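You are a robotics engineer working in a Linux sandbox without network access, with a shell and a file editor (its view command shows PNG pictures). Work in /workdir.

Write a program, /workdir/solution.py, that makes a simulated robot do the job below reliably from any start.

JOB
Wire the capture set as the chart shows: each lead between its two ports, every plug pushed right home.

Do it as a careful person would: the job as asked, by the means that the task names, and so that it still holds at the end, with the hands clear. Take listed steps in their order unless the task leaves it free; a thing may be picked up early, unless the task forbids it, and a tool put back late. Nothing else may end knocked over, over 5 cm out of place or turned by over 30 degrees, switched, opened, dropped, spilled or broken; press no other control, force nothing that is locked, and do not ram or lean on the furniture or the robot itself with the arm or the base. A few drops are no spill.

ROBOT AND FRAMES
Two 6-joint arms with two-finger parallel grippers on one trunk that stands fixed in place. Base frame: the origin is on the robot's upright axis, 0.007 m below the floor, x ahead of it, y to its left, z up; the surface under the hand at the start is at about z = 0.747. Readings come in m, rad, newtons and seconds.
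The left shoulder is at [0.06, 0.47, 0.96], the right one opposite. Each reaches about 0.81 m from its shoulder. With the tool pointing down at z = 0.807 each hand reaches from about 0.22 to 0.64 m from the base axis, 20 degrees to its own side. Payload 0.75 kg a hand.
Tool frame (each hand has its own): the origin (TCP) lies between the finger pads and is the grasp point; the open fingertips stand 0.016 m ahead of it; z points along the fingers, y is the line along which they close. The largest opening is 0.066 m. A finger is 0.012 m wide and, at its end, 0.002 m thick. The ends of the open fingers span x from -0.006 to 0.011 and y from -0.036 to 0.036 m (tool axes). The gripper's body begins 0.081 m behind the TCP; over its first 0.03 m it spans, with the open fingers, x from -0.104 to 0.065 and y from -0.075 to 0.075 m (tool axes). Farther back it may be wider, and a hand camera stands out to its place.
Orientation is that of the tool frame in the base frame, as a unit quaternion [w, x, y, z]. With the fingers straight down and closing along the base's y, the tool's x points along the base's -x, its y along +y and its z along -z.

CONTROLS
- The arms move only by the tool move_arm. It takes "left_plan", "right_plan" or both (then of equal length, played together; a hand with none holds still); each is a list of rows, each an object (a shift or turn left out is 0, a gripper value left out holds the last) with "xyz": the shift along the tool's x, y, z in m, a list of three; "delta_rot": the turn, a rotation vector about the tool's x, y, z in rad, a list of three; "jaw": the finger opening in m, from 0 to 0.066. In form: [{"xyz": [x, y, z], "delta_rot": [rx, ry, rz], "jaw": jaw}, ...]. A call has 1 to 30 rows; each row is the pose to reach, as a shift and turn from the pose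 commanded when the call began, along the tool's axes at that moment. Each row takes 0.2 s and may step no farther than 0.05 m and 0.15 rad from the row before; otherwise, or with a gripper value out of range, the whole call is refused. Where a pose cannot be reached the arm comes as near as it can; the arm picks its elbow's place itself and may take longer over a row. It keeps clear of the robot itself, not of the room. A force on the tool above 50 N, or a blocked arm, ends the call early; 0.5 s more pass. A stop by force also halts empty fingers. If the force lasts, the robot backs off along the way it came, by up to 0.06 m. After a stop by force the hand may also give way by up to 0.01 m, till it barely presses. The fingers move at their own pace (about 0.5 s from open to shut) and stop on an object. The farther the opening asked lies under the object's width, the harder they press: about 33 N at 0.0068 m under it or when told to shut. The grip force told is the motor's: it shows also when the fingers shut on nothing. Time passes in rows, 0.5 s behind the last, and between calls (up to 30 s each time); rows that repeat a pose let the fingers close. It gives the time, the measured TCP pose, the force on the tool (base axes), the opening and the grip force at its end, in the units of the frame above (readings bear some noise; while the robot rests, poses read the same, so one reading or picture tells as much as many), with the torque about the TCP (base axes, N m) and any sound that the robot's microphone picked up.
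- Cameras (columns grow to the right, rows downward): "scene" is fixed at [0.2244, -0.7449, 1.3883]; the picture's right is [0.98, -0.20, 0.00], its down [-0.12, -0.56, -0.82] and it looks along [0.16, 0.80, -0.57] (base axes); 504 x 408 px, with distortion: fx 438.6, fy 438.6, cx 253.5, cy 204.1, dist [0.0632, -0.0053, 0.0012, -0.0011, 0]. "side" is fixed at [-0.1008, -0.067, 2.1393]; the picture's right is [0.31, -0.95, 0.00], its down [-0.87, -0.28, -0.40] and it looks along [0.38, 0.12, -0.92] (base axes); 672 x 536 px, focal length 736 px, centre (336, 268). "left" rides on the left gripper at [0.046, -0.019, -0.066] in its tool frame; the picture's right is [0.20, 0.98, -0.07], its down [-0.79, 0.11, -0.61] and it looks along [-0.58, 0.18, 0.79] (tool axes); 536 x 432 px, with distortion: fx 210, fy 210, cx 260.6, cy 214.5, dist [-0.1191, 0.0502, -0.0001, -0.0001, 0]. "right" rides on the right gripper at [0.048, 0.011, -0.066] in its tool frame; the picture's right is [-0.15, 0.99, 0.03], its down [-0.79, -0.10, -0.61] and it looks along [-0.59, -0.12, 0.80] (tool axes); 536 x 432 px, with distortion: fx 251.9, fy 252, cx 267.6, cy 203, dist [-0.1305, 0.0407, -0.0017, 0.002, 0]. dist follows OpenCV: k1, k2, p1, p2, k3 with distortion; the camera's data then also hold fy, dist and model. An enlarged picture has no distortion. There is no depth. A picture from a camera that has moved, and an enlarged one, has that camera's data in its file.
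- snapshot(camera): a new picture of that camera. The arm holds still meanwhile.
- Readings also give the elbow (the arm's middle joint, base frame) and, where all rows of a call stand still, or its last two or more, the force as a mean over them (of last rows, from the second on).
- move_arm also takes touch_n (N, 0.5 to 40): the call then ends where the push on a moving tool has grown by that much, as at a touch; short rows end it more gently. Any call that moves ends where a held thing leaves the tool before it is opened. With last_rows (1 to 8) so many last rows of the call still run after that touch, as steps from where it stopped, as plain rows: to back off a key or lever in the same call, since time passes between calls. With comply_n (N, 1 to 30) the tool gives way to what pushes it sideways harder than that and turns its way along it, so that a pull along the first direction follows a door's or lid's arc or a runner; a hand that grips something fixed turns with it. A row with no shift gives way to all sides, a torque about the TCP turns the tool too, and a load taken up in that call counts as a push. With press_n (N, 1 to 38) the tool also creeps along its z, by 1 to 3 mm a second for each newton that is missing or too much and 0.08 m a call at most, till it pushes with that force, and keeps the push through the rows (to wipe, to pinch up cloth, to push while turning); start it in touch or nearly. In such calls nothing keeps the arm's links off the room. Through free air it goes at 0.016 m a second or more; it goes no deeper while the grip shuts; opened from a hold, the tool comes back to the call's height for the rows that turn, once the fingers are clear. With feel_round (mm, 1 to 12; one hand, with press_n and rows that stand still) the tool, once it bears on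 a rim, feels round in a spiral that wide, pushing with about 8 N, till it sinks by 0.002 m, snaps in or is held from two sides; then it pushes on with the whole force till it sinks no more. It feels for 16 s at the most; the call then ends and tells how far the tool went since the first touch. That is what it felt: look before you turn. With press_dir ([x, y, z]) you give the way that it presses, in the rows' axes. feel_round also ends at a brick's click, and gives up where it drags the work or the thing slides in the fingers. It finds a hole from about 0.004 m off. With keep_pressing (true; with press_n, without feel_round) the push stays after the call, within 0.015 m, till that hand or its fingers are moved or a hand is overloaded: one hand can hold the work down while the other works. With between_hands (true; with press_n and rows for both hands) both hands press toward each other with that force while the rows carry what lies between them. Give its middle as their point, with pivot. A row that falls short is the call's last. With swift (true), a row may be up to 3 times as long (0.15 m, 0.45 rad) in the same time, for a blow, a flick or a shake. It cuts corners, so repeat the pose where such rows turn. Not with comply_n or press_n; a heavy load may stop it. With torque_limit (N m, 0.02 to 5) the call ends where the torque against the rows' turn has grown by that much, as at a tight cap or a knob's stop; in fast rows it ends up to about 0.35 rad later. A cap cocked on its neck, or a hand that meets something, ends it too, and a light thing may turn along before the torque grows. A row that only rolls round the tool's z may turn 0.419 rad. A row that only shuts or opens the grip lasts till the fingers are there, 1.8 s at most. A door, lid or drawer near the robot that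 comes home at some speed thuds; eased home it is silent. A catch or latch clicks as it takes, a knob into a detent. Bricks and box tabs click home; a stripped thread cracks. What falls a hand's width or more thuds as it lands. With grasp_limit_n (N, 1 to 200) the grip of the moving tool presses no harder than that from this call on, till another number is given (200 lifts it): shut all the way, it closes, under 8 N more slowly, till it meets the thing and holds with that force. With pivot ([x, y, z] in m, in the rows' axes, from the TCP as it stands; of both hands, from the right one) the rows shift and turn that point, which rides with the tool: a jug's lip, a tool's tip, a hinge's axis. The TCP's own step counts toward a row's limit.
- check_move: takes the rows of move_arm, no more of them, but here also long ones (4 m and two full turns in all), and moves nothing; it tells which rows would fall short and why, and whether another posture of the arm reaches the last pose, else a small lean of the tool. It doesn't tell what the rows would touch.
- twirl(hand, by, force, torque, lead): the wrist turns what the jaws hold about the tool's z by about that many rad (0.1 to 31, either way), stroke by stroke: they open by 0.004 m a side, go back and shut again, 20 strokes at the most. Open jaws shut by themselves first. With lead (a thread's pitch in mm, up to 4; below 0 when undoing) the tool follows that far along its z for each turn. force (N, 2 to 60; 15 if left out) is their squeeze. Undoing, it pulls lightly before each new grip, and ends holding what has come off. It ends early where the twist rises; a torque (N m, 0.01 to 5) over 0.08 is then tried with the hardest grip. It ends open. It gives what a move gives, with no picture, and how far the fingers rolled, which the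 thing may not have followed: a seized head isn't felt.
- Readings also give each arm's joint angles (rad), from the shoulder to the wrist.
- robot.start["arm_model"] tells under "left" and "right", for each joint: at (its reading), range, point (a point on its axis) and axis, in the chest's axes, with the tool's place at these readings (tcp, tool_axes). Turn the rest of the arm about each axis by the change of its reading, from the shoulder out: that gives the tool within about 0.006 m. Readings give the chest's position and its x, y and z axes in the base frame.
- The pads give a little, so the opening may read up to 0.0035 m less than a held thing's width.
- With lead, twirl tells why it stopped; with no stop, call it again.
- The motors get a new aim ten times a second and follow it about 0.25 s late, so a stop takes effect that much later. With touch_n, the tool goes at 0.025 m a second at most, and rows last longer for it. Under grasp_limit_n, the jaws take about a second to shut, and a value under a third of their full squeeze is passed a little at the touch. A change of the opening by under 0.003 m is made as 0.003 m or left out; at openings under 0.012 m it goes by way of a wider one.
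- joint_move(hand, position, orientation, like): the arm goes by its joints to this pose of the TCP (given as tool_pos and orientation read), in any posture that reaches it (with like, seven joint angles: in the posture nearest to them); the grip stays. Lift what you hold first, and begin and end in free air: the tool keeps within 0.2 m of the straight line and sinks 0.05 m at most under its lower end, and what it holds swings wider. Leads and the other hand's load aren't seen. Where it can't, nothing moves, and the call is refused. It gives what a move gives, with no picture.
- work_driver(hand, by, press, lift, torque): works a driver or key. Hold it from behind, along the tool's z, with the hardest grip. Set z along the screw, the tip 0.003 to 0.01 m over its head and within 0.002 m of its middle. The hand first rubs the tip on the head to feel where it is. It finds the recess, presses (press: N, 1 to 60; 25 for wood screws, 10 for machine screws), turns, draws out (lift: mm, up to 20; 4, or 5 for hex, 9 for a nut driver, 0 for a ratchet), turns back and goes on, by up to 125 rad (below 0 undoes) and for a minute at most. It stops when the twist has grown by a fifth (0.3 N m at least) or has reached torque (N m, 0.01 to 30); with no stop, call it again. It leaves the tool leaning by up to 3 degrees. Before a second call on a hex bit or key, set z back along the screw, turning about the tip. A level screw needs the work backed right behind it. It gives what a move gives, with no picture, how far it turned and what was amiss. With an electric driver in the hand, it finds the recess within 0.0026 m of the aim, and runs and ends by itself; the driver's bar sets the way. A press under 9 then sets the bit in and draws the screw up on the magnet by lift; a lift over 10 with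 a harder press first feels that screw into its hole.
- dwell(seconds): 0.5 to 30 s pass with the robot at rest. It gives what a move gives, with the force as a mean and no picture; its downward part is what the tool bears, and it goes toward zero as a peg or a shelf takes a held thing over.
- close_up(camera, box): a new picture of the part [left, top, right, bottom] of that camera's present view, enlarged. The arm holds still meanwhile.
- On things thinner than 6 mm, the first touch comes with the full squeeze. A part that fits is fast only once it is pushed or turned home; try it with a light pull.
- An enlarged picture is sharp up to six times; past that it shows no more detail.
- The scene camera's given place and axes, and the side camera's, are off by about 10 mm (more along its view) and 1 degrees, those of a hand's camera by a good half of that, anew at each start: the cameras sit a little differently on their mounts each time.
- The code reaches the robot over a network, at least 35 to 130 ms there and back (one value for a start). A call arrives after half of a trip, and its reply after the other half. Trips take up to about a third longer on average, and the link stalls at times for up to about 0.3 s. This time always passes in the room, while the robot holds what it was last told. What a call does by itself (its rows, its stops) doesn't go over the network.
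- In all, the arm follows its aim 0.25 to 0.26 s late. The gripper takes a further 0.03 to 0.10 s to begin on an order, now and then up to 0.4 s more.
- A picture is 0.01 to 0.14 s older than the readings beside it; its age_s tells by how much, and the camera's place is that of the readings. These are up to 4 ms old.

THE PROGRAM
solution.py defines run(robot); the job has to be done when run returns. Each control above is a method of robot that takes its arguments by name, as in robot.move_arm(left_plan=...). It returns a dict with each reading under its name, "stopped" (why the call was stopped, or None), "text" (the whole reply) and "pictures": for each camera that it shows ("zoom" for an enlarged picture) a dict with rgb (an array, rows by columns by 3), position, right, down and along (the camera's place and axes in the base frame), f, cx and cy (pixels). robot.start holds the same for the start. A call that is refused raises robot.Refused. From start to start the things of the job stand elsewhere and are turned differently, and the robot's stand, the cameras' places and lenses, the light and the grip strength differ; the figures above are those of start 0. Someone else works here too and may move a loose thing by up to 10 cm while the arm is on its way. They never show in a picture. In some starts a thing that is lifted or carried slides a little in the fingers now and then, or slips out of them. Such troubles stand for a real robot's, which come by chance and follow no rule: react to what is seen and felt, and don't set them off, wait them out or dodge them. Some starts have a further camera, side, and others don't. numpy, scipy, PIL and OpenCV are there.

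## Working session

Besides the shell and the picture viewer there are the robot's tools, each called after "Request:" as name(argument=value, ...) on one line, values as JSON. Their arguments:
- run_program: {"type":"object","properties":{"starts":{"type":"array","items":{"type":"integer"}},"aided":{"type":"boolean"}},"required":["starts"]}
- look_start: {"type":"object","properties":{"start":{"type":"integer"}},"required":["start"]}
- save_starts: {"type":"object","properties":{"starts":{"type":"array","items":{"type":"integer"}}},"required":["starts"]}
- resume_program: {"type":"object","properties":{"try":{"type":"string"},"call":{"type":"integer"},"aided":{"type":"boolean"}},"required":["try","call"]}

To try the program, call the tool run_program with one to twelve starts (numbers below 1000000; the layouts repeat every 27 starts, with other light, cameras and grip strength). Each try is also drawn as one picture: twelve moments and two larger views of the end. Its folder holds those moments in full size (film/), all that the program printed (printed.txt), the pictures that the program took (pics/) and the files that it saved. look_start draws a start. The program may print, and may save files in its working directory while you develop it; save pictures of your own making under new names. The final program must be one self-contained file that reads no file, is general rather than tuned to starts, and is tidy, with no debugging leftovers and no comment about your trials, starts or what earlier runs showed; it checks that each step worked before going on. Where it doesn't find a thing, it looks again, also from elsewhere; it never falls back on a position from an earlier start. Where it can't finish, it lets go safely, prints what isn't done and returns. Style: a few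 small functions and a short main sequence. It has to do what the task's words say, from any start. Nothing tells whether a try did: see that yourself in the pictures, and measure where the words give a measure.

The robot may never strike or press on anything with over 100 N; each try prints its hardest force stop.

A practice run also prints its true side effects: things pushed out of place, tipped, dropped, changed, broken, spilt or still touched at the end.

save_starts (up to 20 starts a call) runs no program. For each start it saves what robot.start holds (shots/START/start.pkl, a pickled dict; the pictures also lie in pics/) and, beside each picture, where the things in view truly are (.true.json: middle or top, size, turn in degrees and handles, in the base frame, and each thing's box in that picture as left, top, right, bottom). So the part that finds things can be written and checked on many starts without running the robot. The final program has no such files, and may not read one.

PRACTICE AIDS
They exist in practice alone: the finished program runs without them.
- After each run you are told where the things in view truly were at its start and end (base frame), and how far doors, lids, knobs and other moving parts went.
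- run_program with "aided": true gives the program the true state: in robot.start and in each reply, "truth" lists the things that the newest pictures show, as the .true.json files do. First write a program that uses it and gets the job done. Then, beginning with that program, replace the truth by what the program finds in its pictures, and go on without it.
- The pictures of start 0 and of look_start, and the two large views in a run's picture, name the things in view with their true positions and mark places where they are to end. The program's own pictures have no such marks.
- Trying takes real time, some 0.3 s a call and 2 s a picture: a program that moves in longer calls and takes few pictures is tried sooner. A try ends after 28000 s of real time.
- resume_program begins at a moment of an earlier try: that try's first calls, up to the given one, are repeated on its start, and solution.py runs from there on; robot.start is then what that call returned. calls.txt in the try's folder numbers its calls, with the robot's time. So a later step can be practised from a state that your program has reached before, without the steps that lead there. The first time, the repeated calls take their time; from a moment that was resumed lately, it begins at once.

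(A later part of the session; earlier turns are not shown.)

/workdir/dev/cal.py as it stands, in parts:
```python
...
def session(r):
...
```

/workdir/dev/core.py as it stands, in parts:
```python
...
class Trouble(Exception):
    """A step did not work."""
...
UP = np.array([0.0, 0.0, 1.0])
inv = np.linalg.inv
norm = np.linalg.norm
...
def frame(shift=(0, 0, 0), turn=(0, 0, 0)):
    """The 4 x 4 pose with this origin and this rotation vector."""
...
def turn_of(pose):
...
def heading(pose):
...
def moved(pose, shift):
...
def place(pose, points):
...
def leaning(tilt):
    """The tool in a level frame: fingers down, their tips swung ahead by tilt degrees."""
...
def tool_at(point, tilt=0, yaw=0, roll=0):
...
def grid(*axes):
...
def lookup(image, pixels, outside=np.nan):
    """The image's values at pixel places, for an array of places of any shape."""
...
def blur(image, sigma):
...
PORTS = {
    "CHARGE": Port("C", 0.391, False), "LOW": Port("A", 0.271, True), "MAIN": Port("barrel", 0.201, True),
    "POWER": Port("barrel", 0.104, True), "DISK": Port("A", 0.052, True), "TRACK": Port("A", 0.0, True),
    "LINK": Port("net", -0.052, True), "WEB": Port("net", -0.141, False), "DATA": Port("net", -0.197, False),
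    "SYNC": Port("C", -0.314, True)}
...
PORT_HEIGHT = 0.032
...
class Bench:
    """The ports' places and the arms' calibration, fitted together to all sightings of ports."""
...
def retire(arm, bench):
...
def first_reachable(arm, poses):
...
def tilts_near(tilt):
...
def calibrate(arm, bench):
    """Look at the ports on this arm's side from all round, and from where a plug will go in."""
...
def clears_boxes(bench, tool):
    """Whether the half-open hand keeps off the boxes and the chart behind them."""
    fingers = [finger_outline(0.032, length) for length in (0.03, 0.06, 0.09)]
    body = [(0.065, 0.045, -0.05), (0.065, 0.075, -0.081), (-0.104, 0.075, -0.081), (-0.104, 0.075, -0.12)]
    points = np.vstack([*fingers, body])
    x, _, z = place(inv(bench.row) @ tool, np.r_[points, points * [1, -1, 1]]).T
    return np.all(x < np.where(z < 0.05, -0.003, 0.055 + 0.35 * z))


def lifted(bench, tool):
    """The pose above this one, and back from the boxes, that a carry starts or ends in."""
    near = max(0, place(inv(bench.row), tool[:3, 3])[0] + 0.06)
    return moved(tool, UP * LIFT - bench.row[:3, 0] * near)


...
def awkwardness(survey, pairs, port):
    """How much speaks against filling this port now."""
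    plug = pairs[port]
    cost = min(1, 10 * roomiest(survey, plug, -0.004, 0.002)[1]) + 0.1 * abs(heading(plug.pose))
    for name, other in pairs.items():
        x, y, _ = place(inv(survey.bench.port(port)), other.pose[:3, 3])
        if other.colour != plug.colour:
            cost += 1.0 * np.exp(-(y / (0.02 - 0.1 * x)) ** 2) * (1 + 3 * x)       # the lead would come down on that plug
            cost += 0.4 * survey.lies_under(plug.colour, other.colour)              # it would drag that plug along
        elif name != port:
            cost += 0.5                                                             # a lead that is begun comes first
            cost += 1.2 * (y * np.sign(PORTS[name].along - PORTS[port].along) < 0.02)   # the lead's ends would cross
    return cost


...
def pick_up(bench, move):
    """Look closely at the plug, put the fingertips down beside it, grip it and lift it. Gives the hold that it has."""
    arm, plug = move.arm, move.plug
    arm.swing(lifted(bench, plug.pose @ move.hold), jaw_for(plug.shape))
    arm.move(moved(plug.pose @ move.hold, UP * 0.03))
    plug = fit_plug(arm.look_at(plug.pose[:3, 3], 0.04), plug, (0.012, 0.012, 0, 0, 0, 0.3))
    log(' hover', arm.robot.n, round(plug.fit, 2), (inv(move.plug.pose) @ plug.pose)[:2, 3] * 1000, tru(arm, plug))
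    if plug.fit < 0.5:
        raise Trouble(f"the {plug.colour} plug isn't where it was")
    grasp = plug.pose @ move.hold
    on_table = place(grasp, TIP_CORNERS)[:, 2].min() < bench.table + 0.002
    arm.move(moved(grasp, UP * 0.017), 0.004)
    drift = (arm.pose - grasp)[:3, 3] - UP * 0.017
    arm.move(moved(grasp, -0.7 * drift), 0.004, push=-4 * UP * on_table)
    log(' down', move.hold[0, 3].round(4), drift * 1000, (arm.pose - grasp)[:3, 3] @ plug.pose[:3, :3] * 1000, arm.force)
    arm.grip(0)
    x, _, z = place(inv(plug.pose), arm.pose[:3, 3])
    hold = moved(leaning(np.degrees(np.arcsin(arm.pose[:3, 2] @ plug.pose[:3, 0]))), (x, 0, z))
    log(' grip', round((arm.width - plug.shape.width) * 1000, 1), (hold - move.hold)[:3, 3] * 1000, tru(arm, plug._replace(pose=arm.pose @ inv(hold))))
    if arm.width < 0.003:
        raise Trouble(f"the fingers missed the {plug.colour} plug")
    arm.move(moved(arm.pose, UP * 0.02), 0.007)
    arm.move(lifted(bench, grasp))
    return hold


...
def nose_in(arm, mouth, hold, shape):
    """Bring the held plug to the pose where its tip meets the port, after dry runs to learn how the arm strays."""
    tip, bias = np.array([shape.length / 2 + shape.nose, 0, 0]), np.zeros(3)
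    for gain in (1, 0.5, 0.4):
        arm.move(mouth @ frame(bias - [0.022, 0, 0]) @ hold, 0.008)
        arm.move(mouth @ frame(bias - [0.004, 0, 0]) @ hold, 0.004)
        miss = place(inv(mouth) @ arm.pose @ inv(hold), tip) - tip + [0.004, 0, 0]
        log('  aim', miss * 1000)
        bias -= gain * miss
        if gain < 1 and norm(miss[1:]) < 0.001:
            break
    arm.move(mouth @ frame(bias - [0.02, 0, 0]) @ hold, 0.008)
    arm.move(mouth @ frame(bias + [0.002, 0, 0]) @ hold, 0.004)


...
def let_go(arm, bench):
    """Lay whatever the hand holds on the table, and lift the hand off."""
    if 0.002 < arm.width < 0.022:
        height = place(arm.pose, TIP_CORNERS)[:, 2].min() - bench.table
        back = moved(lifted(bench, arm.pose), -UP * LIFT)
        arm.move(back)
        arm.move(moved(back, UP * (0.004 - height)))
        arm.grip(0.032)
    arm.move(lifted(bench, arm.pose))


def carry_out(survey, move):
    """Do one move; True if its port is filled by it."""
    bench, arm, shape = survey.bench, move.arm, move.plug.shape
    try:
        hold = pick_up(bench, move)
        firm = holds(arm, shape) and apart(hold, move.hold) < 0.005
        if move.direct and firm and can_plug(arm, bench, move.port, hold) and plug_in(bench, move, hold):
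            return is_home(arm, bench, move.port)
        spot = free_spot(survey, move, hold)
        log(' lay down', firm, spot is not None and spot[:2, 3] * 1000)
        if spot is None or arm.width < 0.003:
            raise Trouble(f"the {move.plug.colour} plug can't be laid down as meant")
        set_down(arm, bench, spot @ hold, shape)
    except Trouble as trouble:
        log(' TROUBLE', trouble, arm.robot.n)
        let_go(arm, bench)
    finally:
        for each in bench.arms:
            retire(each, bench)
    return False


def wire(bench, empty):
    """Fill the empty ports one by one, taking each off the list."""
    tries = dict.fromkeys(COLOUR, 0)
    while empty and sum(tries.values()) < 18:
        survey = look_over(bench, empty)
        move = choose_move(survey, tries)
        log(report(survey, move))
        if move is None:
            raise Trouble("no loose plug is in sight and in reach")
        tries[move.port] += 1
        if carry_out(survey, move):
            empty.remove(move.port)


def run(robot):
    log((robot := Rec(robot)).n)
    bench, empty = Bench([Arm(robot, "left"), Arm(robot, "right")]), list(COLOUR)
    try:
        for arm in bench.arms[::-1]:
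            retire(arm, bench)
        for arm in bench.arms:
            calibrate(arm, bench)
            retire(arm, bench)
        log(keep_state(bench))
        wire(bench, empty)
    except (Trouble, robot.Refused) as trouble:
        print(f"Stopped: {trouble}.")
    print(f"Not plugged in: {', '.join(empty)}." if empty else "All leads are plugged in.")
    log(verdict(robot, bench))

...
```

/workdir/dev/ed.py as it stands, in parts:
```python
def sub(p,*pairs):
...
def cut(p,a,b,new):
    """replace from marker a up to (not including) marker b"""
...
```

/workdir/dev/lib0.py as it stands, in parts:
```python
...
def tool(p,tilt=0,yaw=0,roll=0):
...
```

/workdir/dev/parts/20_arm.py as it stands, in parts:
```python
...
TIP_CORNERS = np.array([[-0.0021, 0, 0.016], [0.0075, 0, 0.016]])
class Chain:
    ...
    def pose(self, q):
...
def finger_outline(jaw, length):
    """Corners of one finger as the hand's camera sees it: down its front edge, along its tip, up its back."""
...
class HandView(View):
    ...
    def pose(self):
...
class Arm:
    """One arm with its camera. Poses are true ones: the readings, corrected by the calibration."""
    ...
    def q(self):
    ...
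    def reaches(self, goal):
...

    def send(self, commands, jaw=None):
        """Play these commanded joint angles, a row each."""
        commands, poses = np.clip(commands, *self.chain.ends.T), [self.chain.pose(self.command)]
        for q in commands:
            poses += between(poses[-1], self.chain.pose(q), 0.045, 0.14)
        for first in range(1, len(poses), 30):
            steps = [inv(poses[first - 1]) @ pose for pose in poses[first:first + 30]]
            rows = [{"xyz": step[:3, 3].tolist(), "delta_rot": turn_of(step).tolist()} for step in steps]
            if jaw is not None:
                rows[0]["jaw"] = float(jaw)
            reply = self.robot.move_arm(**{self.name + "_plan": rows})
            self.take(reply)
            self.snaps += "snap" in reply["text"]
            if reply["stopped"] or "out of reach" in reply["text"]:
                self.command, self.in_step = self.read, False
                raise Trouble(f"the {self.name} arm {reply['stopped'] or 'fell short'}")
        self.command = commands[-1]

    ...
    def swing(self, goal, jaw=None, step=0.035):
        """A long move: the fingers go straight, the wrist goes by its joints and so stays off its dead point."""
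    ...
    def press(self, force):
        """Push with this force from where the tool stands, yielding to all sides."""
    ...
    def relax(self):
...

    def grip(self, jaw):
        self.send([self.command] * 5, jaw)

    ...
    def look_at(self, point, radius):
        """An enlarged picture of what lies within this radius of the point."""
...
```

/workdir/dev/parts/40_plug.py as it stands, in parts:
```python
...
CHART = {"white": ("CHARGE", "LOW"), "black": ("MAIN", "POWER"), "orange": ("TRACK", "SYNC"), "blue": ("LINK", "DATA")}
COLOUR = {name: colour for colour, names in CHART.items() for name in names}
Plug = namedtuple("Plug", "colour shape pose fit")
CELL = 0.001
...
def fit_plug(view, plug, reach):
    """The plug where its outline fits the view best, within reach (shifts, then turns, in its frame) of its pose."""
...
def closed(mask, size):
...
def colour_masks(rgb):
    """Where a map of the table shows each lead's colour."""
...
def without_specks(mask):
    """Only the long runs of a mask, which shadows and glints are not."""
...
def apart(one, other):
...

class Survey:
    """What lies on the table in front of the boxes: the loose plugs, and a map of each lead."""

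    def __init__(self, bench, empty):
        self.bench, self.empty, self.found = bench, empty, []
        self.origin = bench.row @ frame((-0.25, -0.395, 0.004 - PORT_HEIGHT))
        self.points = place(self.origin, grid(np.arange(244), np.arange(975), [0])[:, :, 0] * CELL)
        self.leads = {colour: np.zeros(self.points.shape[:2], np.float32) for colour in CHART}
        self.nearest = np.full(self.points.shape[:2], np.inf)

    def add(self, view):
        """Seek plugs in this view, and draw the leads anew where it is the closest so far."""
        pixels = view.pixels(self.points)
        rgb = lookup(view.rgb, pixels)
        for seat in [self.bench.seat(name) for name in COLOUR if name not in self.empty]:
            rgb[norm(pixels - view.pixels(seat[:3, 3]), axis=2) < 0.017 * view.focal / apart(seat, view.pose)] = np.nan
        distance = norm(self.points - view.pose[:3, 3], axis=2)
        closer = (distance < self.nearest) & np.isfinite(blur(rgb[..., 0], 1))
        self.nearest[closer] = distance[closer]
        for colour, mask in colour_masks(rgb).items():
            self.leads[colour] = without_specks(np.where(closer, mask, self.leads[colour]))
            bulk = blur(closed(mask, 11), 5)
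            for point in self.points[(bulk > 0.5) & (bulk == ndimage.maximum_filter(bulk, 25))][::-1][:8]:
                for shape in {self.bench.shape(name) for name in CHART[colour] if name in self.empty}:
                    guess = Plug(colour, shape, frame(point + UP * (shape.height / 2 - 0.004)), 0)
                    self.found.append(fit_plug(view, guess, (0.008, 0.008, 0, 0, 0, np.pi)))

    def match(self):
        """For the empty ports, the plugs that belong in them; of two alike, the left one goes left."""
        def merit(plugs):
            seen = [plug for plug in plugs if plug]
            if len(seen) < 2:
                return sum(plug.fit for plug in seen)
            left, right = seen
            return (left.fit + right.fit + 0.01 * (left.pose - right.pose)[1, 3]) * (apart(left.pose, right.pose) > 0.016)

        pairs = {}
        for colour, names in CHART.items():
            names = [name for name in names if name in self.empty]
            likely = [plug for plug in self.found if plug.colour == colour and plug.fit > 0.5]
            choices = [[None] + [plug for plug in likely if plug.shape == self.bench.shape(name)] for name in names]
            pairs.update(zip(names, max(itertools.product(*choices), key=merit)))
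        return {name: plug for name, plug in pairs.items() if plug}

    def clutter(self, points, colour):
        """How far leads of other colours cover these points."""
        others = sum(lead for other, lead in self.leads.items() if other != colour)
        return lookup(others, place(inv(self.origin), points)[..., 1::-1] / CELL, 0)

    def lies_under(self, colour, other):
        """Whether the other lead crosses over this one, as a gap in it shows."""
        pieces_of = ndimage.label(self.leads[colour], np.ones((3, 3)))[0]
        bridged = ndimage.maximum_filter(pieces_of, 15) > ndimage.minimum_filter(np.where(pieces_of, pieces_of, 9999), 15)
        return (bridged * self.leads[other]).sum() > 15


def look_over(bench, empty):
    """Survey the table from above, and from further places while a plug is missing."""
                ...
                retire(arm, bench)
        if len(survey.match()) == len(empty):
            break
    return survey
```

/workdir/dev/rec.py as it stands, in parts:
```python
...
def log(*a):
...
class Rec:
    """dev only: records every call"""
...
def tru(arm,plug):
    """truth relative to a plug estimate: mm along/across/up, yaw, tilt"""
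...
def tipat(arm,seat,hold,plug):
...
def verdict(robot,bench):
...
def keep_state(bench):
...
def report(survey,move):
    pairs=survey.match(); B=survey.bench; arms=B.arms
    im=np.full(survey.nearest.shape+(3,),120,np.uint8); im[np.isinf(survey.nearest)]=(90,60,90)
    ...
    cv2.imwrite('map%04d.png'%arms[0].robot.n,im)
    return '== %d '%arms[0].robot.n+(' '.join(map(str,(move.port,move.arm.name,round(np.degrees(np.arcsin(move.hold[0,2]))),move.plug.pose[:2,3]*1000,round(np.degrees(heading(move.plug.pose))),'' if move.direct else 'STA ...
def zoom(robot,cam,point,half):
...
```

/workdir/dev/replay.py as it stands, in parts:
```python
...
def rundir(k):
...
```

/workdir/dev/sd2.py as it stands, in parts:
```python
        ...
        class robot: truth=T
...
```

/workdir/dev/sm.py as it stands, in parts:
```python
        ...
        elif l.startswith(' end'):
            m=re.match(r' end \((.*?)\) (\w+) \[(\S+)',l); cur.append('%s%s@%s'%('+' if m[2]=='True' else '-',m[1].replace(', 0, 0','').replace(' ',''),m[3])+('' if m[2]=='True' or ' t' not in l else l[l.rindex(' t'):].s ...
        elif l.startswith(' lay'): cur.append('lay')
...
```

View /workdir/view/a.png

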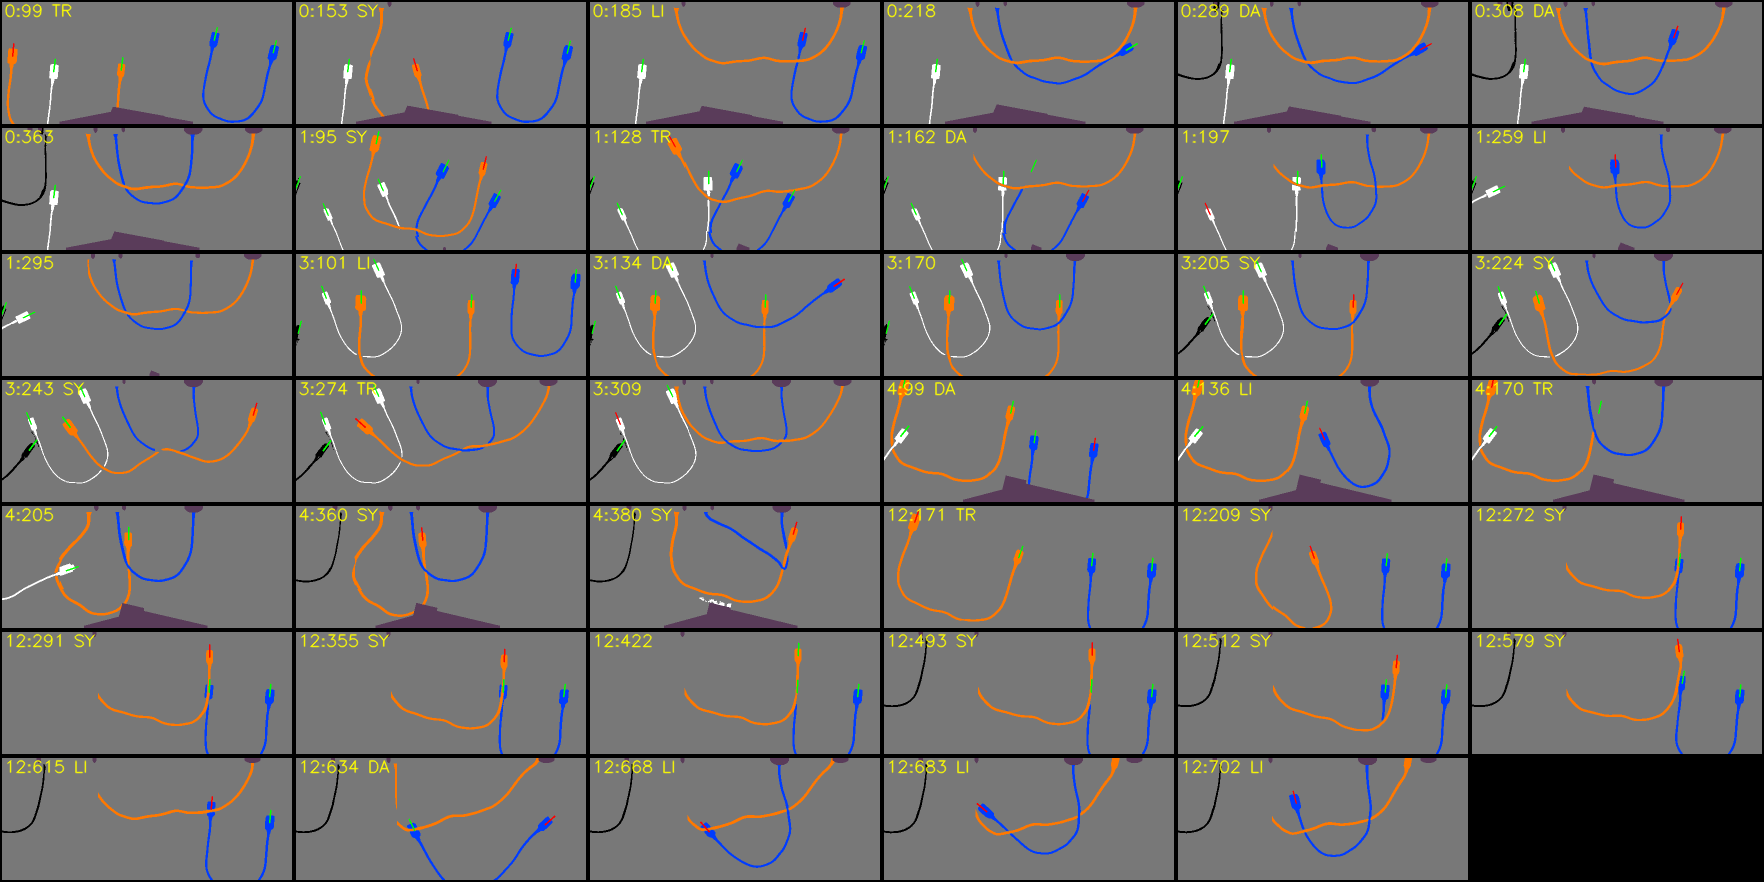

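```bash
cd /workdir/dev && rm -rf parts_v4 && cp -r parts parts_v4 && cat > parts/45_plan.py <<'E'
# ---------------------------------------------------------------- choosing a move

Move = namedtuple("Move", "arm plug port hold spot")            # spot: where the plug is laid; None for into its port
LIFT = 0.05
TABLE = grid(np.arange(-0.195, -0.05, 0.01), np.arange(-0.33, 0.441, 0.01), [0]).reshape(-1, 3)     # in the row's frame


def hold_for(shape, tilt, along=0.0, rise=0.0):
    """The tool in a plug's frame: the fingertips beside the plug, this much above its underside."""
    tips = place(leaning(tilt), TIP_CORNERS)
    return moved(leaning(tilt), (along - tips[:, 0].mean(), 0, rise - shape.height / 2 - tips[:, 2].min()))


def jaw_for(shape):
    return shape.width + 0.013


def clears_boxes(bench, tool):
    """Whether the half-open hand keeps off the boxes and the chart behind them."""
    fingers = [finger_outline(0.032, length) for length in np.arange(0.01, 0.1, 0.005)]
    body = [(0.065, 0.045, -0.05), (0.065, 0.075, -0.081), (-0.104, 0.075, -0.081), (-0.104, 0.075, -0.12)]
    points = np.vstack([*fingers, body])
    x, _, z = place(inv(bench.row) @ tool, np.r_[points, points * [1, -1, 1]]).T
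    return np.all(x < np.where(z < 0.04, -0.001, 0.055 + 0.35 * z))


def lifted(bench, tool):
    """The pose above this one, and back from the boxes, that a carry starts or ends in."""
    near = max(0, place(inv(bench.row), tool[:3, 3])[0] + 0.06)
    return moved(tool, UP * LIFT - bench.row[:3, 0] * near)


def can_pick(arm, bench, tool):
    return (tool[1, 3] * arm.side > -0.05 and clears_boxes(bench, moved(tool, (0.003, 0, 0)))
            and arm.reaches(tool) and arm.reaches(lifted(bench, tool)))


def can_plug(arm, bench, port, hold, spare=0.0):
    seat = bench.seat(port) @ frame((spare, 0, 0))
    return (clears_boxes(bench, seat @ hold)
            and all(arm.reaches(seat @ frame(shift) @ hold) for shift in ((spare - 0.002, 0, 0), (-0.04 - 5 * spare, 0, 0.01))))


def plugging_holds(bench, plug, port, along=0.0):
    """The arms and holds with which the plug can be pushed into its port, the handiest first."""
    middle = (plug.pose + bench.port(port))[1, 3]
    holds = []
    for tilt, arm in itertools.product(tilts_near(20), sorted(bench.arms, key=lambda arm: -arm.side * middle)):
        further_back = (hold_for(plug.shape, tilt, x) for x in np.arange(along, -0.0051, -0.002))
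        holds += [(arm, hold) for hold in further_back if can_plug(arm, bench, port, hold, 0.0025)][:1]
    return holds


def finger_patch(plug, along):
    """Points of the table under and between the open fingertips."""
    half = jaw_for(plug.shape) / 2 + 0.003
    return place(plug.pose, grid(along + np.arange(-0.008, 0.0081, 0.001), np.arange(-half, half, 0.001), [0]).reshape(-1, 3))


def roomiest(survey, plug, places=np.arange(-0.004, 0.0021, 0.002)):
    """Where along the plug the fingers have most room, and how much of it other leads take up."""
    crowds = np.array([survey.clutter(finger_patch(plug, along), plug.colour).mean() for along in places])
    best = np.argmin(crowds + np.minimum(3 * np.abs(places), 0.015 + 0.2 * np.abs(places)))
    return places[best], crowds[best]


def clear_spots(survey, plug, costs):
    """Poses to lay the plug in, the cheapest and clearest first."""
    points = place(survey.bench.row, TABLE + UP * (plug.shape.height / 2 - PORT_HEIGHT))
    patch = grid(np.arange(-0.05, 0.028, 0.002), np.arange(-0.024, 0.025, 0.002), [0]).reshape(-1, 3)
    costs = costs + 0.3 * np.sqrt(survey.clutter(points[:, None] + patch, plug.colour).mean(1))
    for other in survey.plugs.values():
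        costs += (other is not plug) * (norm(points - other.pose[:3, 3], axis=1) < 0.04)
    return [frame(point, turn_of(survey.bench.row)) for point in points[np.argsort(costs)[:250]]]


def handy_spots(survey, plug, port):
    """Spots from which the plug can go to its port, even if its lead turns it when it is let go."""
    bench, holds = survey.bench, plugging_holds(survey.bench, plug, port)[:4]
    spots = clear_spots(survey, plug, norm(TABLE - [-0.08, PORTS[port].along, 0], axis=1))
    for turn, spot in itertools.product((0.6, 0.35, 0.1), spots[::3]):
        if all(any(can_pick(arm, bench, spot @ frame(turn=UP * yaw) @ hold) for arm, hold in holds) for yaw in (turn, -turn)):
            yield spot


def waiting_spots(survey, port, first):
    """Spots close to the boxes for this port's plug, where the lead that is plugged in first won't lie on it."""
    lane, y = PORTS[first].along, survey.on_table(port)[1]
    aside = (TABLE[:, 1] - lane) * np.sign(PORTS[port].along - lane)
    return clear_spots(survey, survey.plugs[port], np.abs(TABLE[:, 1] - y) - 3 * TABLE[:, 0] + (aside < 0.05))[:20]


def uncovered_spots(survey, port, along):
    """Spots nearby to which this port's plug can be drawn with the least taking other leads along."""
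    plug, shifts = survey.plugs[port], TABLE - survey.on_table(port)
    way = np.linspace(0, shifts @ survey.bench.row[:3, :3].T, 6)[:, :, None] + finger_patch(plug, along)[::3]
    swept = survey.clutter(way, plug.colour).mean((0, 2))
    return clear_spots(survey, plug, 4 * np.abs(norm(shifts, axis=1) - 0.045) + swept)[:20]


def move_to(bench, plug, port, spots, along=0.0, rise=0.0):
    """A way to take the plug to the first possible of these spots, turned towards the boxes as far as may be; or None."""
    tilts = sorted(range(-40, 45, 5), key=lambda tilt: abs(tilt - 15))
    holds = [(arm, frame(turn=UP * flip) @ hold_for(plug.shape, tilt, along * np.cos(flip), rise))
             for flip, tilt, arm in itertools.product((0, np.pi), tilts, bench.arms)]
    holds = [(arm, hold) for arm, hold in holds if can_pick(arm, bench, plug.pose @ hold)]
    for spot in spots if holds else ():
        for part, (arm, hold) in itertools.product((0, 0.5), holds):
            turned = spot @ frame(turn=UP * part * heading(inv(spot) @ plug.pose))
            if can_pick(arm, bench, turned @ hold):
                return Move(arm, plug, port, hold, turned)
    return None


def move_towards(survey, port, tries):
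    """The next move for this port's plug: out from other leads, into its port, or to where it is handier."""
    bench, plug = survey.bench, survey.plugs[port]
    along, crowd = roomiest(survey, plug)
    if crowd < 0.03 or tries % 3 == 2:
        for arm, hold in plugging_holds(bench, plug, port, along):
            if can_pick(arm, bench, plug.pose @ hold):
                return Move(arm, plug, port, hold, None)
        if move := move_to(bench, plug, port, handy_spots(survey, plug, port), along):
            return move
    on_body, on_cord = np.arange(-0.008, 0.0101, 0.002), np.arange(-0.04, -0.021, 0.002)
    for places in (np.r_[on_body, on_cord], on_cord):
        along, crowd = roomiest(survey, plug, places)
        rise = 0.0045 if crowd > 0.03 and along in on_body else 0
        if move := move_to(bench, plug, port, uncovered_spots(survey, port, along), along, rise):
            return move
    return None


def in_the_way(survey, port):
    """The loose plugs that this port's lead would come down on, or cut off from their ports."""
    lane, colour = PORTS[port].along, COLOUR[port]
    ends = [survey.on_table(name)[1] if name in survey.plugs else PORTS[name].along for name in CHART[colour]]
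    names = []
    for name, plug in survey.plugs.items():
        x, y, _ = survey.on_table(name)
        cut_off = (y - lane) * np.sign(PORTS[name].along - lane) < 0.03
        swept = x < -0.095 and min(lane, *ends) < y < max(lane, *ends) and plug.colour != colour
        if name != port and (cut_off or swept) and not survey.lies_under(colour, plug.colour):
            names.append(name)
    return names


def awkwardness(survey, port):
    """How much speaks against filling this port now."""
    plug = survey.plugs[port]
    way = np.linspace(plug.pose[:3, 3], place(survey.bench.port(port), (-0.05, 0, 0)), 400)
    hooks = sum(survey.lies_under(plug.colour, other) and survey.cover(way, other).any() for other in CHART)
    return (3 * hooks + len(in_the_way(survey, port)) + 1.5 * (roomiest(survey, plug)[1] > 0.03)
            + 0.1 * ORDER.index(port))


def choose_move(survey, tries):
    """The move to make now, counted among its port's tries; or None."""
    for port in sorted(survey.plugs, key=lambda port: awkwardness(survey, port) + 0.5 * max(tries[port] - 4, 0)):
        tries[port] += 1
        for name in in_the_way(survey, port) if tries[port] < 4 else ():
            along, crowd = roomiest(survey, survey.plugs[name])
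            move = move_to(survey.bench, survey.plugs[name], name, waiting_spots(survey, name, port), along)
            if move and crowd < 0.03:
                return move
        if move := move_towards(survey, port, tries[port] - 1):
            return move
    return None


E
cat > parts/50_job.py <<'E'
# ---------------------------------------------------------------- handling plugs

def holds(arm, shape):
    return -0.003 < arm.width - shape.width < 0.0002


def close_on(arm, plug):
    """Grip the plug, and give the tool's pose in its frame."""
    arm.grip(0)
    if arm.width < 0.0015:
        raise Trouble(f"the fingers missed the {plug.colour} plug")
    x, _, z = place(inv(plug.pose), arm.pose[:3, 3])
    flip = np.pi * (arm.pose[:3, 1] @ plug.pose[:3, 1] < 0)
    tilt = np.degrees(np.arcsin(arm.pose[:3, 2] @ plug.pose[:3, 0])) * np.cos(flip)
    return frame((x, 0, z), UP * flip) @ leaning(tilt)


def pick_up(bench, move):
    """Look closely at the plug, press it flat between the fingers, grip it and lift it. Gives the hold on it."""
    arm, plug = move.arm, move.plug
    arm.swing(lifted(bench, plug.pose @ move.hold), jaw_for(plug.shape))
    arm.move(moved(plug.pose @ move.hold, UP * 0.03))
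    plug = fit_plug(arm.look_at(plug.pose[:3, 3], 0.04), plug, (0.012, 0.012, 0, 0, 0, 0.3))
    log(' hover', arm.robot.n, round(plug.fit, 2), (inv(move.plug.pose) @ plug.pose)[:2, 3] * 1000, tru(arm, plug))
    if plug.fit < 0.45:
        raise Trouble(f"the {plug.colour} plug isn't where it was")
    grasp = plug.pose @ move.hold
    arm.move(moved(grasp, UP * 0.017), 0.004)
    drift = (arm.pose - grasp)[:3, 3] - UP * 0.017
    if place(grasp, TIP_CORNERS)[:, 2].min() < bench.table + 0.002:
        arm.move(moved(grasp, UP * 0.004 - 0.7 * drift), 0.004)
        arm.grip(0, 3)
        log(' light', round((arm.width - plug.shape.width) * 1000, 1), (arm.pose - grasp)[:3, 3] @ plug.pose[:3, :3] * 1000, tru(arm, plug))
        for force in (4, 8, 11):
            arm.press(-force * UP)
            log('  tamp', (arm.pose - grasp)[:3, 3] @ plug.pose[:3, :3] * 1000, arm.force, tru(arm, plug))
        arm.relax()
    else:
        arm.move(moved(grasp, -0.7 * drift), 0.004)
    hold = close_on(arm, plug)
    log(' grip', round((arm.width - plug.shape.width) * 1000, 1), (hold - move.hold)[:3, 3] * 1000, tru(arm, plug._replace(pose=arm.pose @ inv(hold))))
    arm.move(moved(arm.pose, UP * 0.012), 0.006)
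    return hold


def set_down(arm, bench, tool, shape):
    """Lay the held plug down; over a short way it is drawn along low."""
    if apart(arm.pose, tool) > 0.07:
        arm.move(lifted(bench, moved(arm.pose, UP * (tool - arm.pose)[2, 3])))
        arm.swing(lifted(bench, tool), step=0.025)
    arm.swing(moved(tool, UP * 0.012), step=0.01)
    arm.move(tool, 0.004, push=-2 * UP)
    arm.grip(jaw_for(shape))
    arm.move(moved(arm.pose, UP * LIFT))


def nose_in(arm, mouth, hold, shape):
    """Bring the held plug to the pose where its tip meets the port, after dry runs to learn how the arm strays."""
    tip, bias = np.array([shape.length / 2 + shape.nose, 0, 0]), np.zeros(3)
    for gain in (1, 0.5, 0.4):
        arm.move(mouth @ frame(bias - [0.022, 0, 0]) @ hold, 0.008)
        arm.move(mouth @ frame(bias - [0.004, 0, 0]) @ hold, 0.004)
        miss = place(inv(mouth) @ arm.pose @ inv(hold), tip) - tip + [0.004, 0, 0]
        log('  aim', miss * 1000)
        bias -= gain * miss
        if gain < 1 and norm(miss[1:]) < 0.001:
            break
    arm.move(mouth @ frame(bias - [0.02, 0, 0]) @ hold, 0.008)
    arm.move(mouth @ frame(bias + [0.002, 0, 0]) @ hold, 0.004)


def push_home(arm, seat, hold, plug):
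    """Push harder and harder, steering for the seat, till the plug snaps home or is stuck. Gives how far it stays out."""
    tip, snaps, gaps = np.array([plug.shape.length / 2 + plug.shape.nose, 0, 0]), arm.snaps, []
    for force in (3, 6, 9, 12, 15, 18, 21, 6, 15, 20, 24):
        way = tip - place(inv(seat) @ arm.pose @ inv(hold), tip)
        gaps.append(way[0])
        log('  in', (force,), tipat(arm, seat, hold, plug))
        outside = force > 12 and gaps[0] - gaps[-1] < 0.0015 and gaps[-1] > plug.shape.nose - 0.003
        if arm.snaps > snaps or outside or gaps[-1] < -0.004 or norm(arm.force) > 43:
            break
        arm.press(seat[:3, :3] @ [force, *np.clip(3000 * way[1:], -force / 3, force / 3)])
    log('  end', (len(gaps) * 3 - 3,), arm.snaps > snaps, tipat(arm, seat, hold, plug))
    arm.relax()
    return gaps[-1]


def plug_in(arm, seat, hold, plug):
    """Push the held plug home and let go, trying a little higher and lower if need be. False if it doesn't go in."""
    snaps = arm.snaps
    for z in (0, 0.0018, -0.0018):
        aim = moved(seat, UP * z)
        nose_in(arm, aim @ frame((-plug.shape.nose, 0, 0)), hold, plug.shape)
        gap = push_home(arm, aim, hold, plug)
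        if arm.snaps > snaps:
            arm.grip(jaw_for(plug.shape))
            arm.move(moved(arm.pose, UP * 0.025 - seat[:3, 0] * 0.004), 0.007)
            return True
        if gap < -0.004 or not holds(arm, plug.shape):          # it has slid in the fingers
            break
    arm.move(seat @ frame((-0.04, 0, 0)) @ hold)
    return False


def inspect(bench, port):
    """The plug in this port as a hand's camera shows it from close by, or None."""
    seat = bench.seat(port)
    arm = max(bench.arms, key=lambda arm: arm.side * seat[1, 3])
    arm.swing(first_reachable(arm, (seat @ tool_at((x, 0, 0.03), tilt) for x in (-0.02, -0.05) for tilt in tilts_near(20))))
    guess = Plug(COLOUR[port], bench.shape(port), seat @ frame((-0.005, 0, 0)), 0)
    plug = fit_plug(arm.look_at(seat[:3, 3], 0.035), guess, (0.008, 0.003, 0, 0, 0, 0))
    log(' home?', port, arm.robot.n, round(plug.fit, 2), (inv(seat) @ plug.pose)[:2, 3] * 1000, tru(arm, plug))
    retire(arm, bench)
    return plug if plug.fit > 0.35 else None


def let_go(arm, bench):
    """Lay whatever the hand holds on the table, and lift the hand off."""
    if 0.0015 < arm.width < 0.022:
        height = place(arm.pose, TIP_CORNERS)[:, 2].min() - bench.table
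        back = moved(lifted(bench, arm.pose), -UP * LIFT)
        arm.move(back)
        arm.move(moved(back, UP * (0.004 - height)))
        arm.grip(0.032)
    arm.move(lifted(bench, arm.pose))


def carry_out(survey, move):
    """Do one move; True if its plug has snapped into its port."""
    bench, (arm, plug, port, _, spot) = survey.bench, move
    try:
        hold = pick_up(bench, move)
        if spot is None and holds(arm, plug.shape) and can_plug(arm, bench, port, hold):
            arm.move(lifted(bench, plug.pose @ hold))
            arm.swing(bench.seat(port) @ frame((-0.045, 0, 0.02)) @ hold, step=0.025)
            log(' held', tru(arm, plug._replace(pose=arm.pose @ inv(hold))))
            if plug_in(arm, bench.seat(port), hold, plug):
                return True
        if spot is None:
            spot = next((spot for spot in handy_spots(survey, plug, port) if can_pick(arm, bench, spot @ hold)), None)
        log(' lay down', spot is not None and spot[:2, 3] * 1000)
        if spot is None:
            raise Trouble(f"there is no good place for the {plug.colour} plug")
        set_down(arm, bench, spot @ hold, plug.shape)
    except Trouble as trouble:
        log(' TROUBLE', trouble, arm.robot.n)
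        let_go(arm, bench)
    finally:
        retire(arm, bench)
    return False


def wire(bench, empty):
    """Fill the empty ports one by one, taking each off the list."""
    tries = dict.fromkeys(COLOUR, 0)
    while empty and sum(tries.values()) < 30:
        survey = look_over(bench, empty)
        move = choose_move(survey, tries)
        log(report(survey, move))
        if move is None:
            raise Trouble("no loose plug is in sight and in reach")
        if carry_out(survey, move) and inspect(bench, move.port):
            empty.remove(move.port)
        if not empty:
            log('== %d None' % bench.arms[0].robot.n)
            empty += [port for port in COLOUR if not inspect(bench, port)]


def run(robot):
    log((robot := Rec(robot)).n)
    bench, empty = Bench([Arm(robot, "left"), Arm(robot, "right")]), list(COLOUR)
    try:
        for arm in bench.arms[::-1]:
            retire(arm, bench)
        for arm in bench.arms:
            calibrate(arm, bench)
            retire(arm, bench)
        log(keep_state(bench))
        log([inspect(bench, port) and 0 for port in COLOUR] and '')
        wire(bench, empty)
    except (Trouble, robot.Refused) as trouble:
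        print(f"Stopped: {trouble}.")
    print(f"Not plugged in: {', '.join(empty)}." if empty else "All leads are plugged in.")
    log(verdict(robot, bench))
E
python3 - <<'E'
from ed import *
sub('parts/20_arm.py','''    def send(self, commands, jaw=None):''','''    def send(self, commands, jaw=None, **options):''',
'''self.robot.move_arm(**{self.name + "_plan": rows})''','''self.robot.move_arm(**{self.name + "_plan": rows}, **options)''',
'''    def grip(self, jaw):
        self.send([self.command] * 5, jaw)''','''    def grip(self, jaw, limit=200):
        self.send([self.command] * 5, jaw, grasp_limit_n=limit)''')
cut('parts/40_plug.py','class Survey','def look_over','''class Survey:
    """What lies on the table in front of the boxes: the loose plugs by their ports, and a map of each lead."""

    def __init__(self, bench, empty):
        self.bench, self.empty, self.found, self.plugs, self.leads = bench, empty, [], {}, {}
        self.origin = bench.row @ frame((-0.25, -0.395, 0.004 - PORT_HEIGHT))
        self.points = place(self.origin, grid(np.arange(244), np.arange(975), [0])[:, :, 0] * CELL)
        self.masks = {colour: np.zeros(self.points.shape[:2], np.float32) for colour in CHART}
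        self.nearest = np.full(self.points.shape[:2], np.inf)
        self.seats = [bench.seat(name) for name in COLOUR if name not in empty]

    def add(self, view):
        """Seek plugs in this view, and draw the leads anew where it is the closest so far."""
        pixels = view.pixels(self.points)
        rgb = lookup(view.rgb, pixels)
        for seat in self.seats:
            rgb[norm(pixels - view.pixels(seat[:3, 3]), axis=2) < 0.017 * view.focal / apart(seat, view.pose)] = np.nan
        distance = norm(self.points - view.pose[:3, 3], axis=2)
        closer = (distance < self.nearest) & np.isfinite(blur(rgb[..., 0], 1))
        self.nearest[closer] = distance[closer]
        for colour, mask in colour_masks(rgb).items():
            self.masks[colour][closer] = mask[closer]
            self.leads[colour] = without_specks(self.masks[colour])
            bulk = blur(closed(mask, 11), 5)
            for point in self.points[(bulk > 0.5) & (bulk == ndimage.maximum_filter(bulk, 25))][::-1][:8]:
                for shape in {self.bench.shape(name) for name in CHART[colour] if name in self.empty}:
                    guess = Plug(colour, shape, frame(point + UP * (shape.height / 2 - 0.004)), 0)
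                    self.found.append(fit_plug(view, guess, (0.008, 0.008, 0, 0, 0, np.pi)))
        self.plugs = {name: plug for colour in CHART for name, plug in self.match(colour) if plug}

    def match(self, colour):
        """This lead's empty ports, each with its plug or None; of two plugs alike, the left one goes left."""
        def merit(plugs):
            seen = [plug for plug in plugs if plug]
            if len(seen) < 2:
                return sum(plug.fit for plug in seen)
            left, right = seen
            return (left.fit + right.fit + 0.01 * (left.pose - right.pose)[1, 3]) * (apart(left.pose, right.pose) > 0.016)

        names = [name for name in CHART[colour] if name in self.empty]
        likely = [plug for plug in self.found if plug.colour == colour and plug.fit > 0.5]
        choices = [[None] + [plug for plug in likely if plug.shape == self.bench.shape(name)] for name in names]
        return zip(names, max(itertools.product(*choices), key=merit))

    def on_table(self, port):
        """Where this port's plug lies, in the row's frame and without its height."""
        return place(inv(self.bench.row), self.plugs[port].pose[:3, 3]) * [1, 1, 0]

    def cover(self, points, colour):
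        """How far the lead of this colour covers these points."""
        return lookup(self.leads[colour], place(inv(self.origin), points)[..., 1::-1] / CELL, 0)

    def clutter(self, points, colour):
        """How far leads of other colours, and plugs in their ports, take up these points."""
        return (sum(self.cover(points, other) for other in CHART if other != colour)
                + sum(norm((points - seat[:3, 3])[..., :2], axis=-1) < 0.022 for seat in self.seats))

    def lies_under(self, colour, other):
        """Whether the other lead crosses over this one, as a gap in it shows."""
        pieces_of = ndimage.label(self.leads[colour], np.ones((3, 3)))[0]
        bridged = ndimage.maximum_filter(pieces_of, 15) > ndimage.minimum_filter(np.where(pieces_of, pieces_of, 9999), 15)
        return other != colour and (bridged * self.leads[other]).sum() > 15


''')
sub('parts/40_plug.py','len(survey.match())','len(survey.plugs)',
'Plug = namedtuple','ORDER = ["TRACK", "CHARGE", "POWER", "MAIN", "LOW", "LINK", "SYNC", "DATA"]     # where nothing speaks for another\nPlug = namedtuple')
sub('rec.py','pairs=survey.match()','pairs=survey.plugs',"'' if move.direct else 'STAGE'","'' if move.spot is None else 'STAGE%s g%d'%((move.spot-move.plug.pose)[:2,3]*1000,place(move.hold,TIP_CORNERS)[:,0].mean()*1000)",
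"roomiest(survey,move.plug,-0.004,0.002)","roomiest(survey,move.plug)","awkwardness(survey,pairs,n)","awkwardness(survey,n)")
sub('sm.py',".replace(', 0, 0','')",".replace(',','')")
E
python3 build.py none.py; cat > an19.py <<'E'
from cal import *
import time
def survey_at(run,n,empty):
    B,view,L,lg=session(run); S=Survey(B,empty)
    for k in range(n-3,n+1): S.add(view(k))
    return S
if __name__=='__main__':
  for s in (0,1,3,4,12,17):
    run='018_start%d'%s; n=int(next(l for l in open(rundir(run)+'/log.txt') if l.startswith('==')).split()[1])
    t=time.time(); S=survey_at(run,n,list(COLOUR)); t1=time.time(); m=choose_move(S,dict.fromkeys(COLOUR,0)); t2=time.time()
    print(s,m.port,m.spot is not None and (m.spot-m.plug.pose)[:2,3]*1000,'%.1f %.1f'%(t1-t,t2-t1),[(a[:3],b[:3]) for a in CHART for b in CHART if S.lies_under(a,b)],' '.join('%s%.1f%s'%(p[:2],awkwardness(S,p),''.join(q[:2].lower() for q in in_the_way(S,p))) for p in S.plugs))
    t=time.time(); m=move_to(S.bench,S.plugs['LINK'],'LINK',handy_spots(S,S.plugs['LINK'],'LINK')); print('  ',m and (m.arm.name,m.spot[:2,3]*1000),'%.1f'%(time.time()-t),{p[:2]:[a.name[0]+str(round(np.degrees(np.arcsin(h[0,2])))) for a,h in plugging_holds(S.bench,S.plugs[p],p)][:3] for p in ('CHARGE','TRACK','LINK','SYNC')})
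    uncovered_spots(S,'LINK',0)
E
python3 an19.py
```

```text
0 LOW [90.1  0.4] 4.1 0.4 [] CH3.1mapotr LO4.4chmapotr MA3.3chlopo PO3.2chlotr TR1.0lo SY2.6loda LI1.5sy DA2.7syli
   ('right', array([479.9, -48.9])) 0.6 {'CH': ['l20', 'l15', 'l25'], 'TR': ['l20', 'l25', 'l30'], 'LI': ['r25', 'r30', 'r35'], 'SY': ['r20', 'r15', 'r25']}
1 LINK False 4.7 0.3 [('whi', 'ora'), ('blu', 'ora')] CH1.1po LO6.4chmapo MA3.3chlopo PO2.2chlo TR1.0lo SY2.6loda LI0.5 DA0.7
   ('left', array([435.4,  48.9])) 0.6 {'CH': ['l15'], 'TR': ['l20', 'l15', 'l25'], 'LI': ['l20', 'l15', 'l25'], 'SY': ['r20', 'r15', 'r25']}
3 LOW [-12.6  81.1] 4.2 0.4 [('whi', 'ora')] CH2.1mapo LO3.4chmapo MA3.3chlopo PO2.2chlo TR1.0lo SY1.6da LI1.5sy DA2.7syli
   ('right', array([391.8, -53.7])) 0.3 {'CH': ['l20', 'l15'], 'TR': ['l20', 'r20', 'l15'], 'LI': ['r20', 'r15', 'r25'], 'SY': ['r20', 'r15', 'r25']}
4 TRACK False 4.7 0.3 [('whi', 'bla'), ('bla', 'whi'), ('ora', 'whi')] CH0.1 LO1.4ch MA4.3po PO4.2tr TR0.0 SY2.6lida LI1.5sy DA1.7sy
   ('right', array([436.2, -16.2])) 0.4 {'CH': ['l20', 'l15', 'l10'], 'TR': ['l25', 'r25', 'l30'], 'LI': ['r20', 'r15', 'r25'], 'SY': ['r20', 'r15', 'r25']}
12 TRACK False 4.3 0.4 [('ora', 'whi')] CH0.1 LO2.4chma MA3.3chlopo PO3.2chlotr TR0.0 SY2.6lida LI1.5sy DA2.7syli
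   ('right', array([456.1,  26.8])) 0.6 {'CH': ['l20', 'l15', 'l25'], 'TR': ['l20', 'l25', 'l30'], 'LI': ['l35', 'l40'], 'SY': ['r20', 'r25', 'r30']}
17 TRACK False 4.8 0.4 [('bla', 'whi')] CH1.1ma LO4.9chmapo MA1.3po PO1.2tr TR0.0 SY2.6lida LI0.5 DA2.7syli
   ('right', array([433.1,  -6.8])) 0.4 {'CH': ['l20', 'l15', 'l10'], 'TR': ['l20', 'l15', 'l25'], 'LI': ['r20', 'r25', 'r30'], 'SY': ['r20', 'r15', 'r25']}
```

```bash
cd /workdir && ls && ls dev dev/parts && wc -l dev/parts/* solution.py
```

```text
dev
pics
runs
shots
solution.py
start0
view
dev:
__pycache__
an1.py
an10.py
an11.py
an12.py
an13.py
an14.py
an15.py
an16.py
an17.py
an18.py
an19.py
an2.py
an3.py
an4.py
an5.py
an6.py
an7.py
an8.py
an9.py
build.py
cal.py
cal2.py
core.py
core_v1.py
ed.py
exp1.py
exp2.py
exp3.py
exp4.py
exp5.py
last.py
lg.py
lib0.py
maps.py
mont.py
none.py
parts
parts_v1
parts_v2
parts_v3
parts_v4
pv.py
rec.py
replay.py
sd.py
sd2.py
sd3.py
sfm.py
sm.py
st.py
tr.py
v1.py
v2.py
v3.py

dev/parts:
00_head.py
10_geom.py
20_arm.py
30_row.py
35_calib.py
40_plug.py
45_plan.py
50_job.py
    15 dev/parts/00_head.py
   128 dev/parts/10_geom.py
   243 dev/parts/20_arm.py
   144 dev/parts/30_row.py
    60 dev/parts/35_calib.py
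   152 dev/parts/40_plug.py
   170 dev/parts/45_plan.py
   184 dev/parts/50_job.py
  1154 solution.py
  2250 total
```

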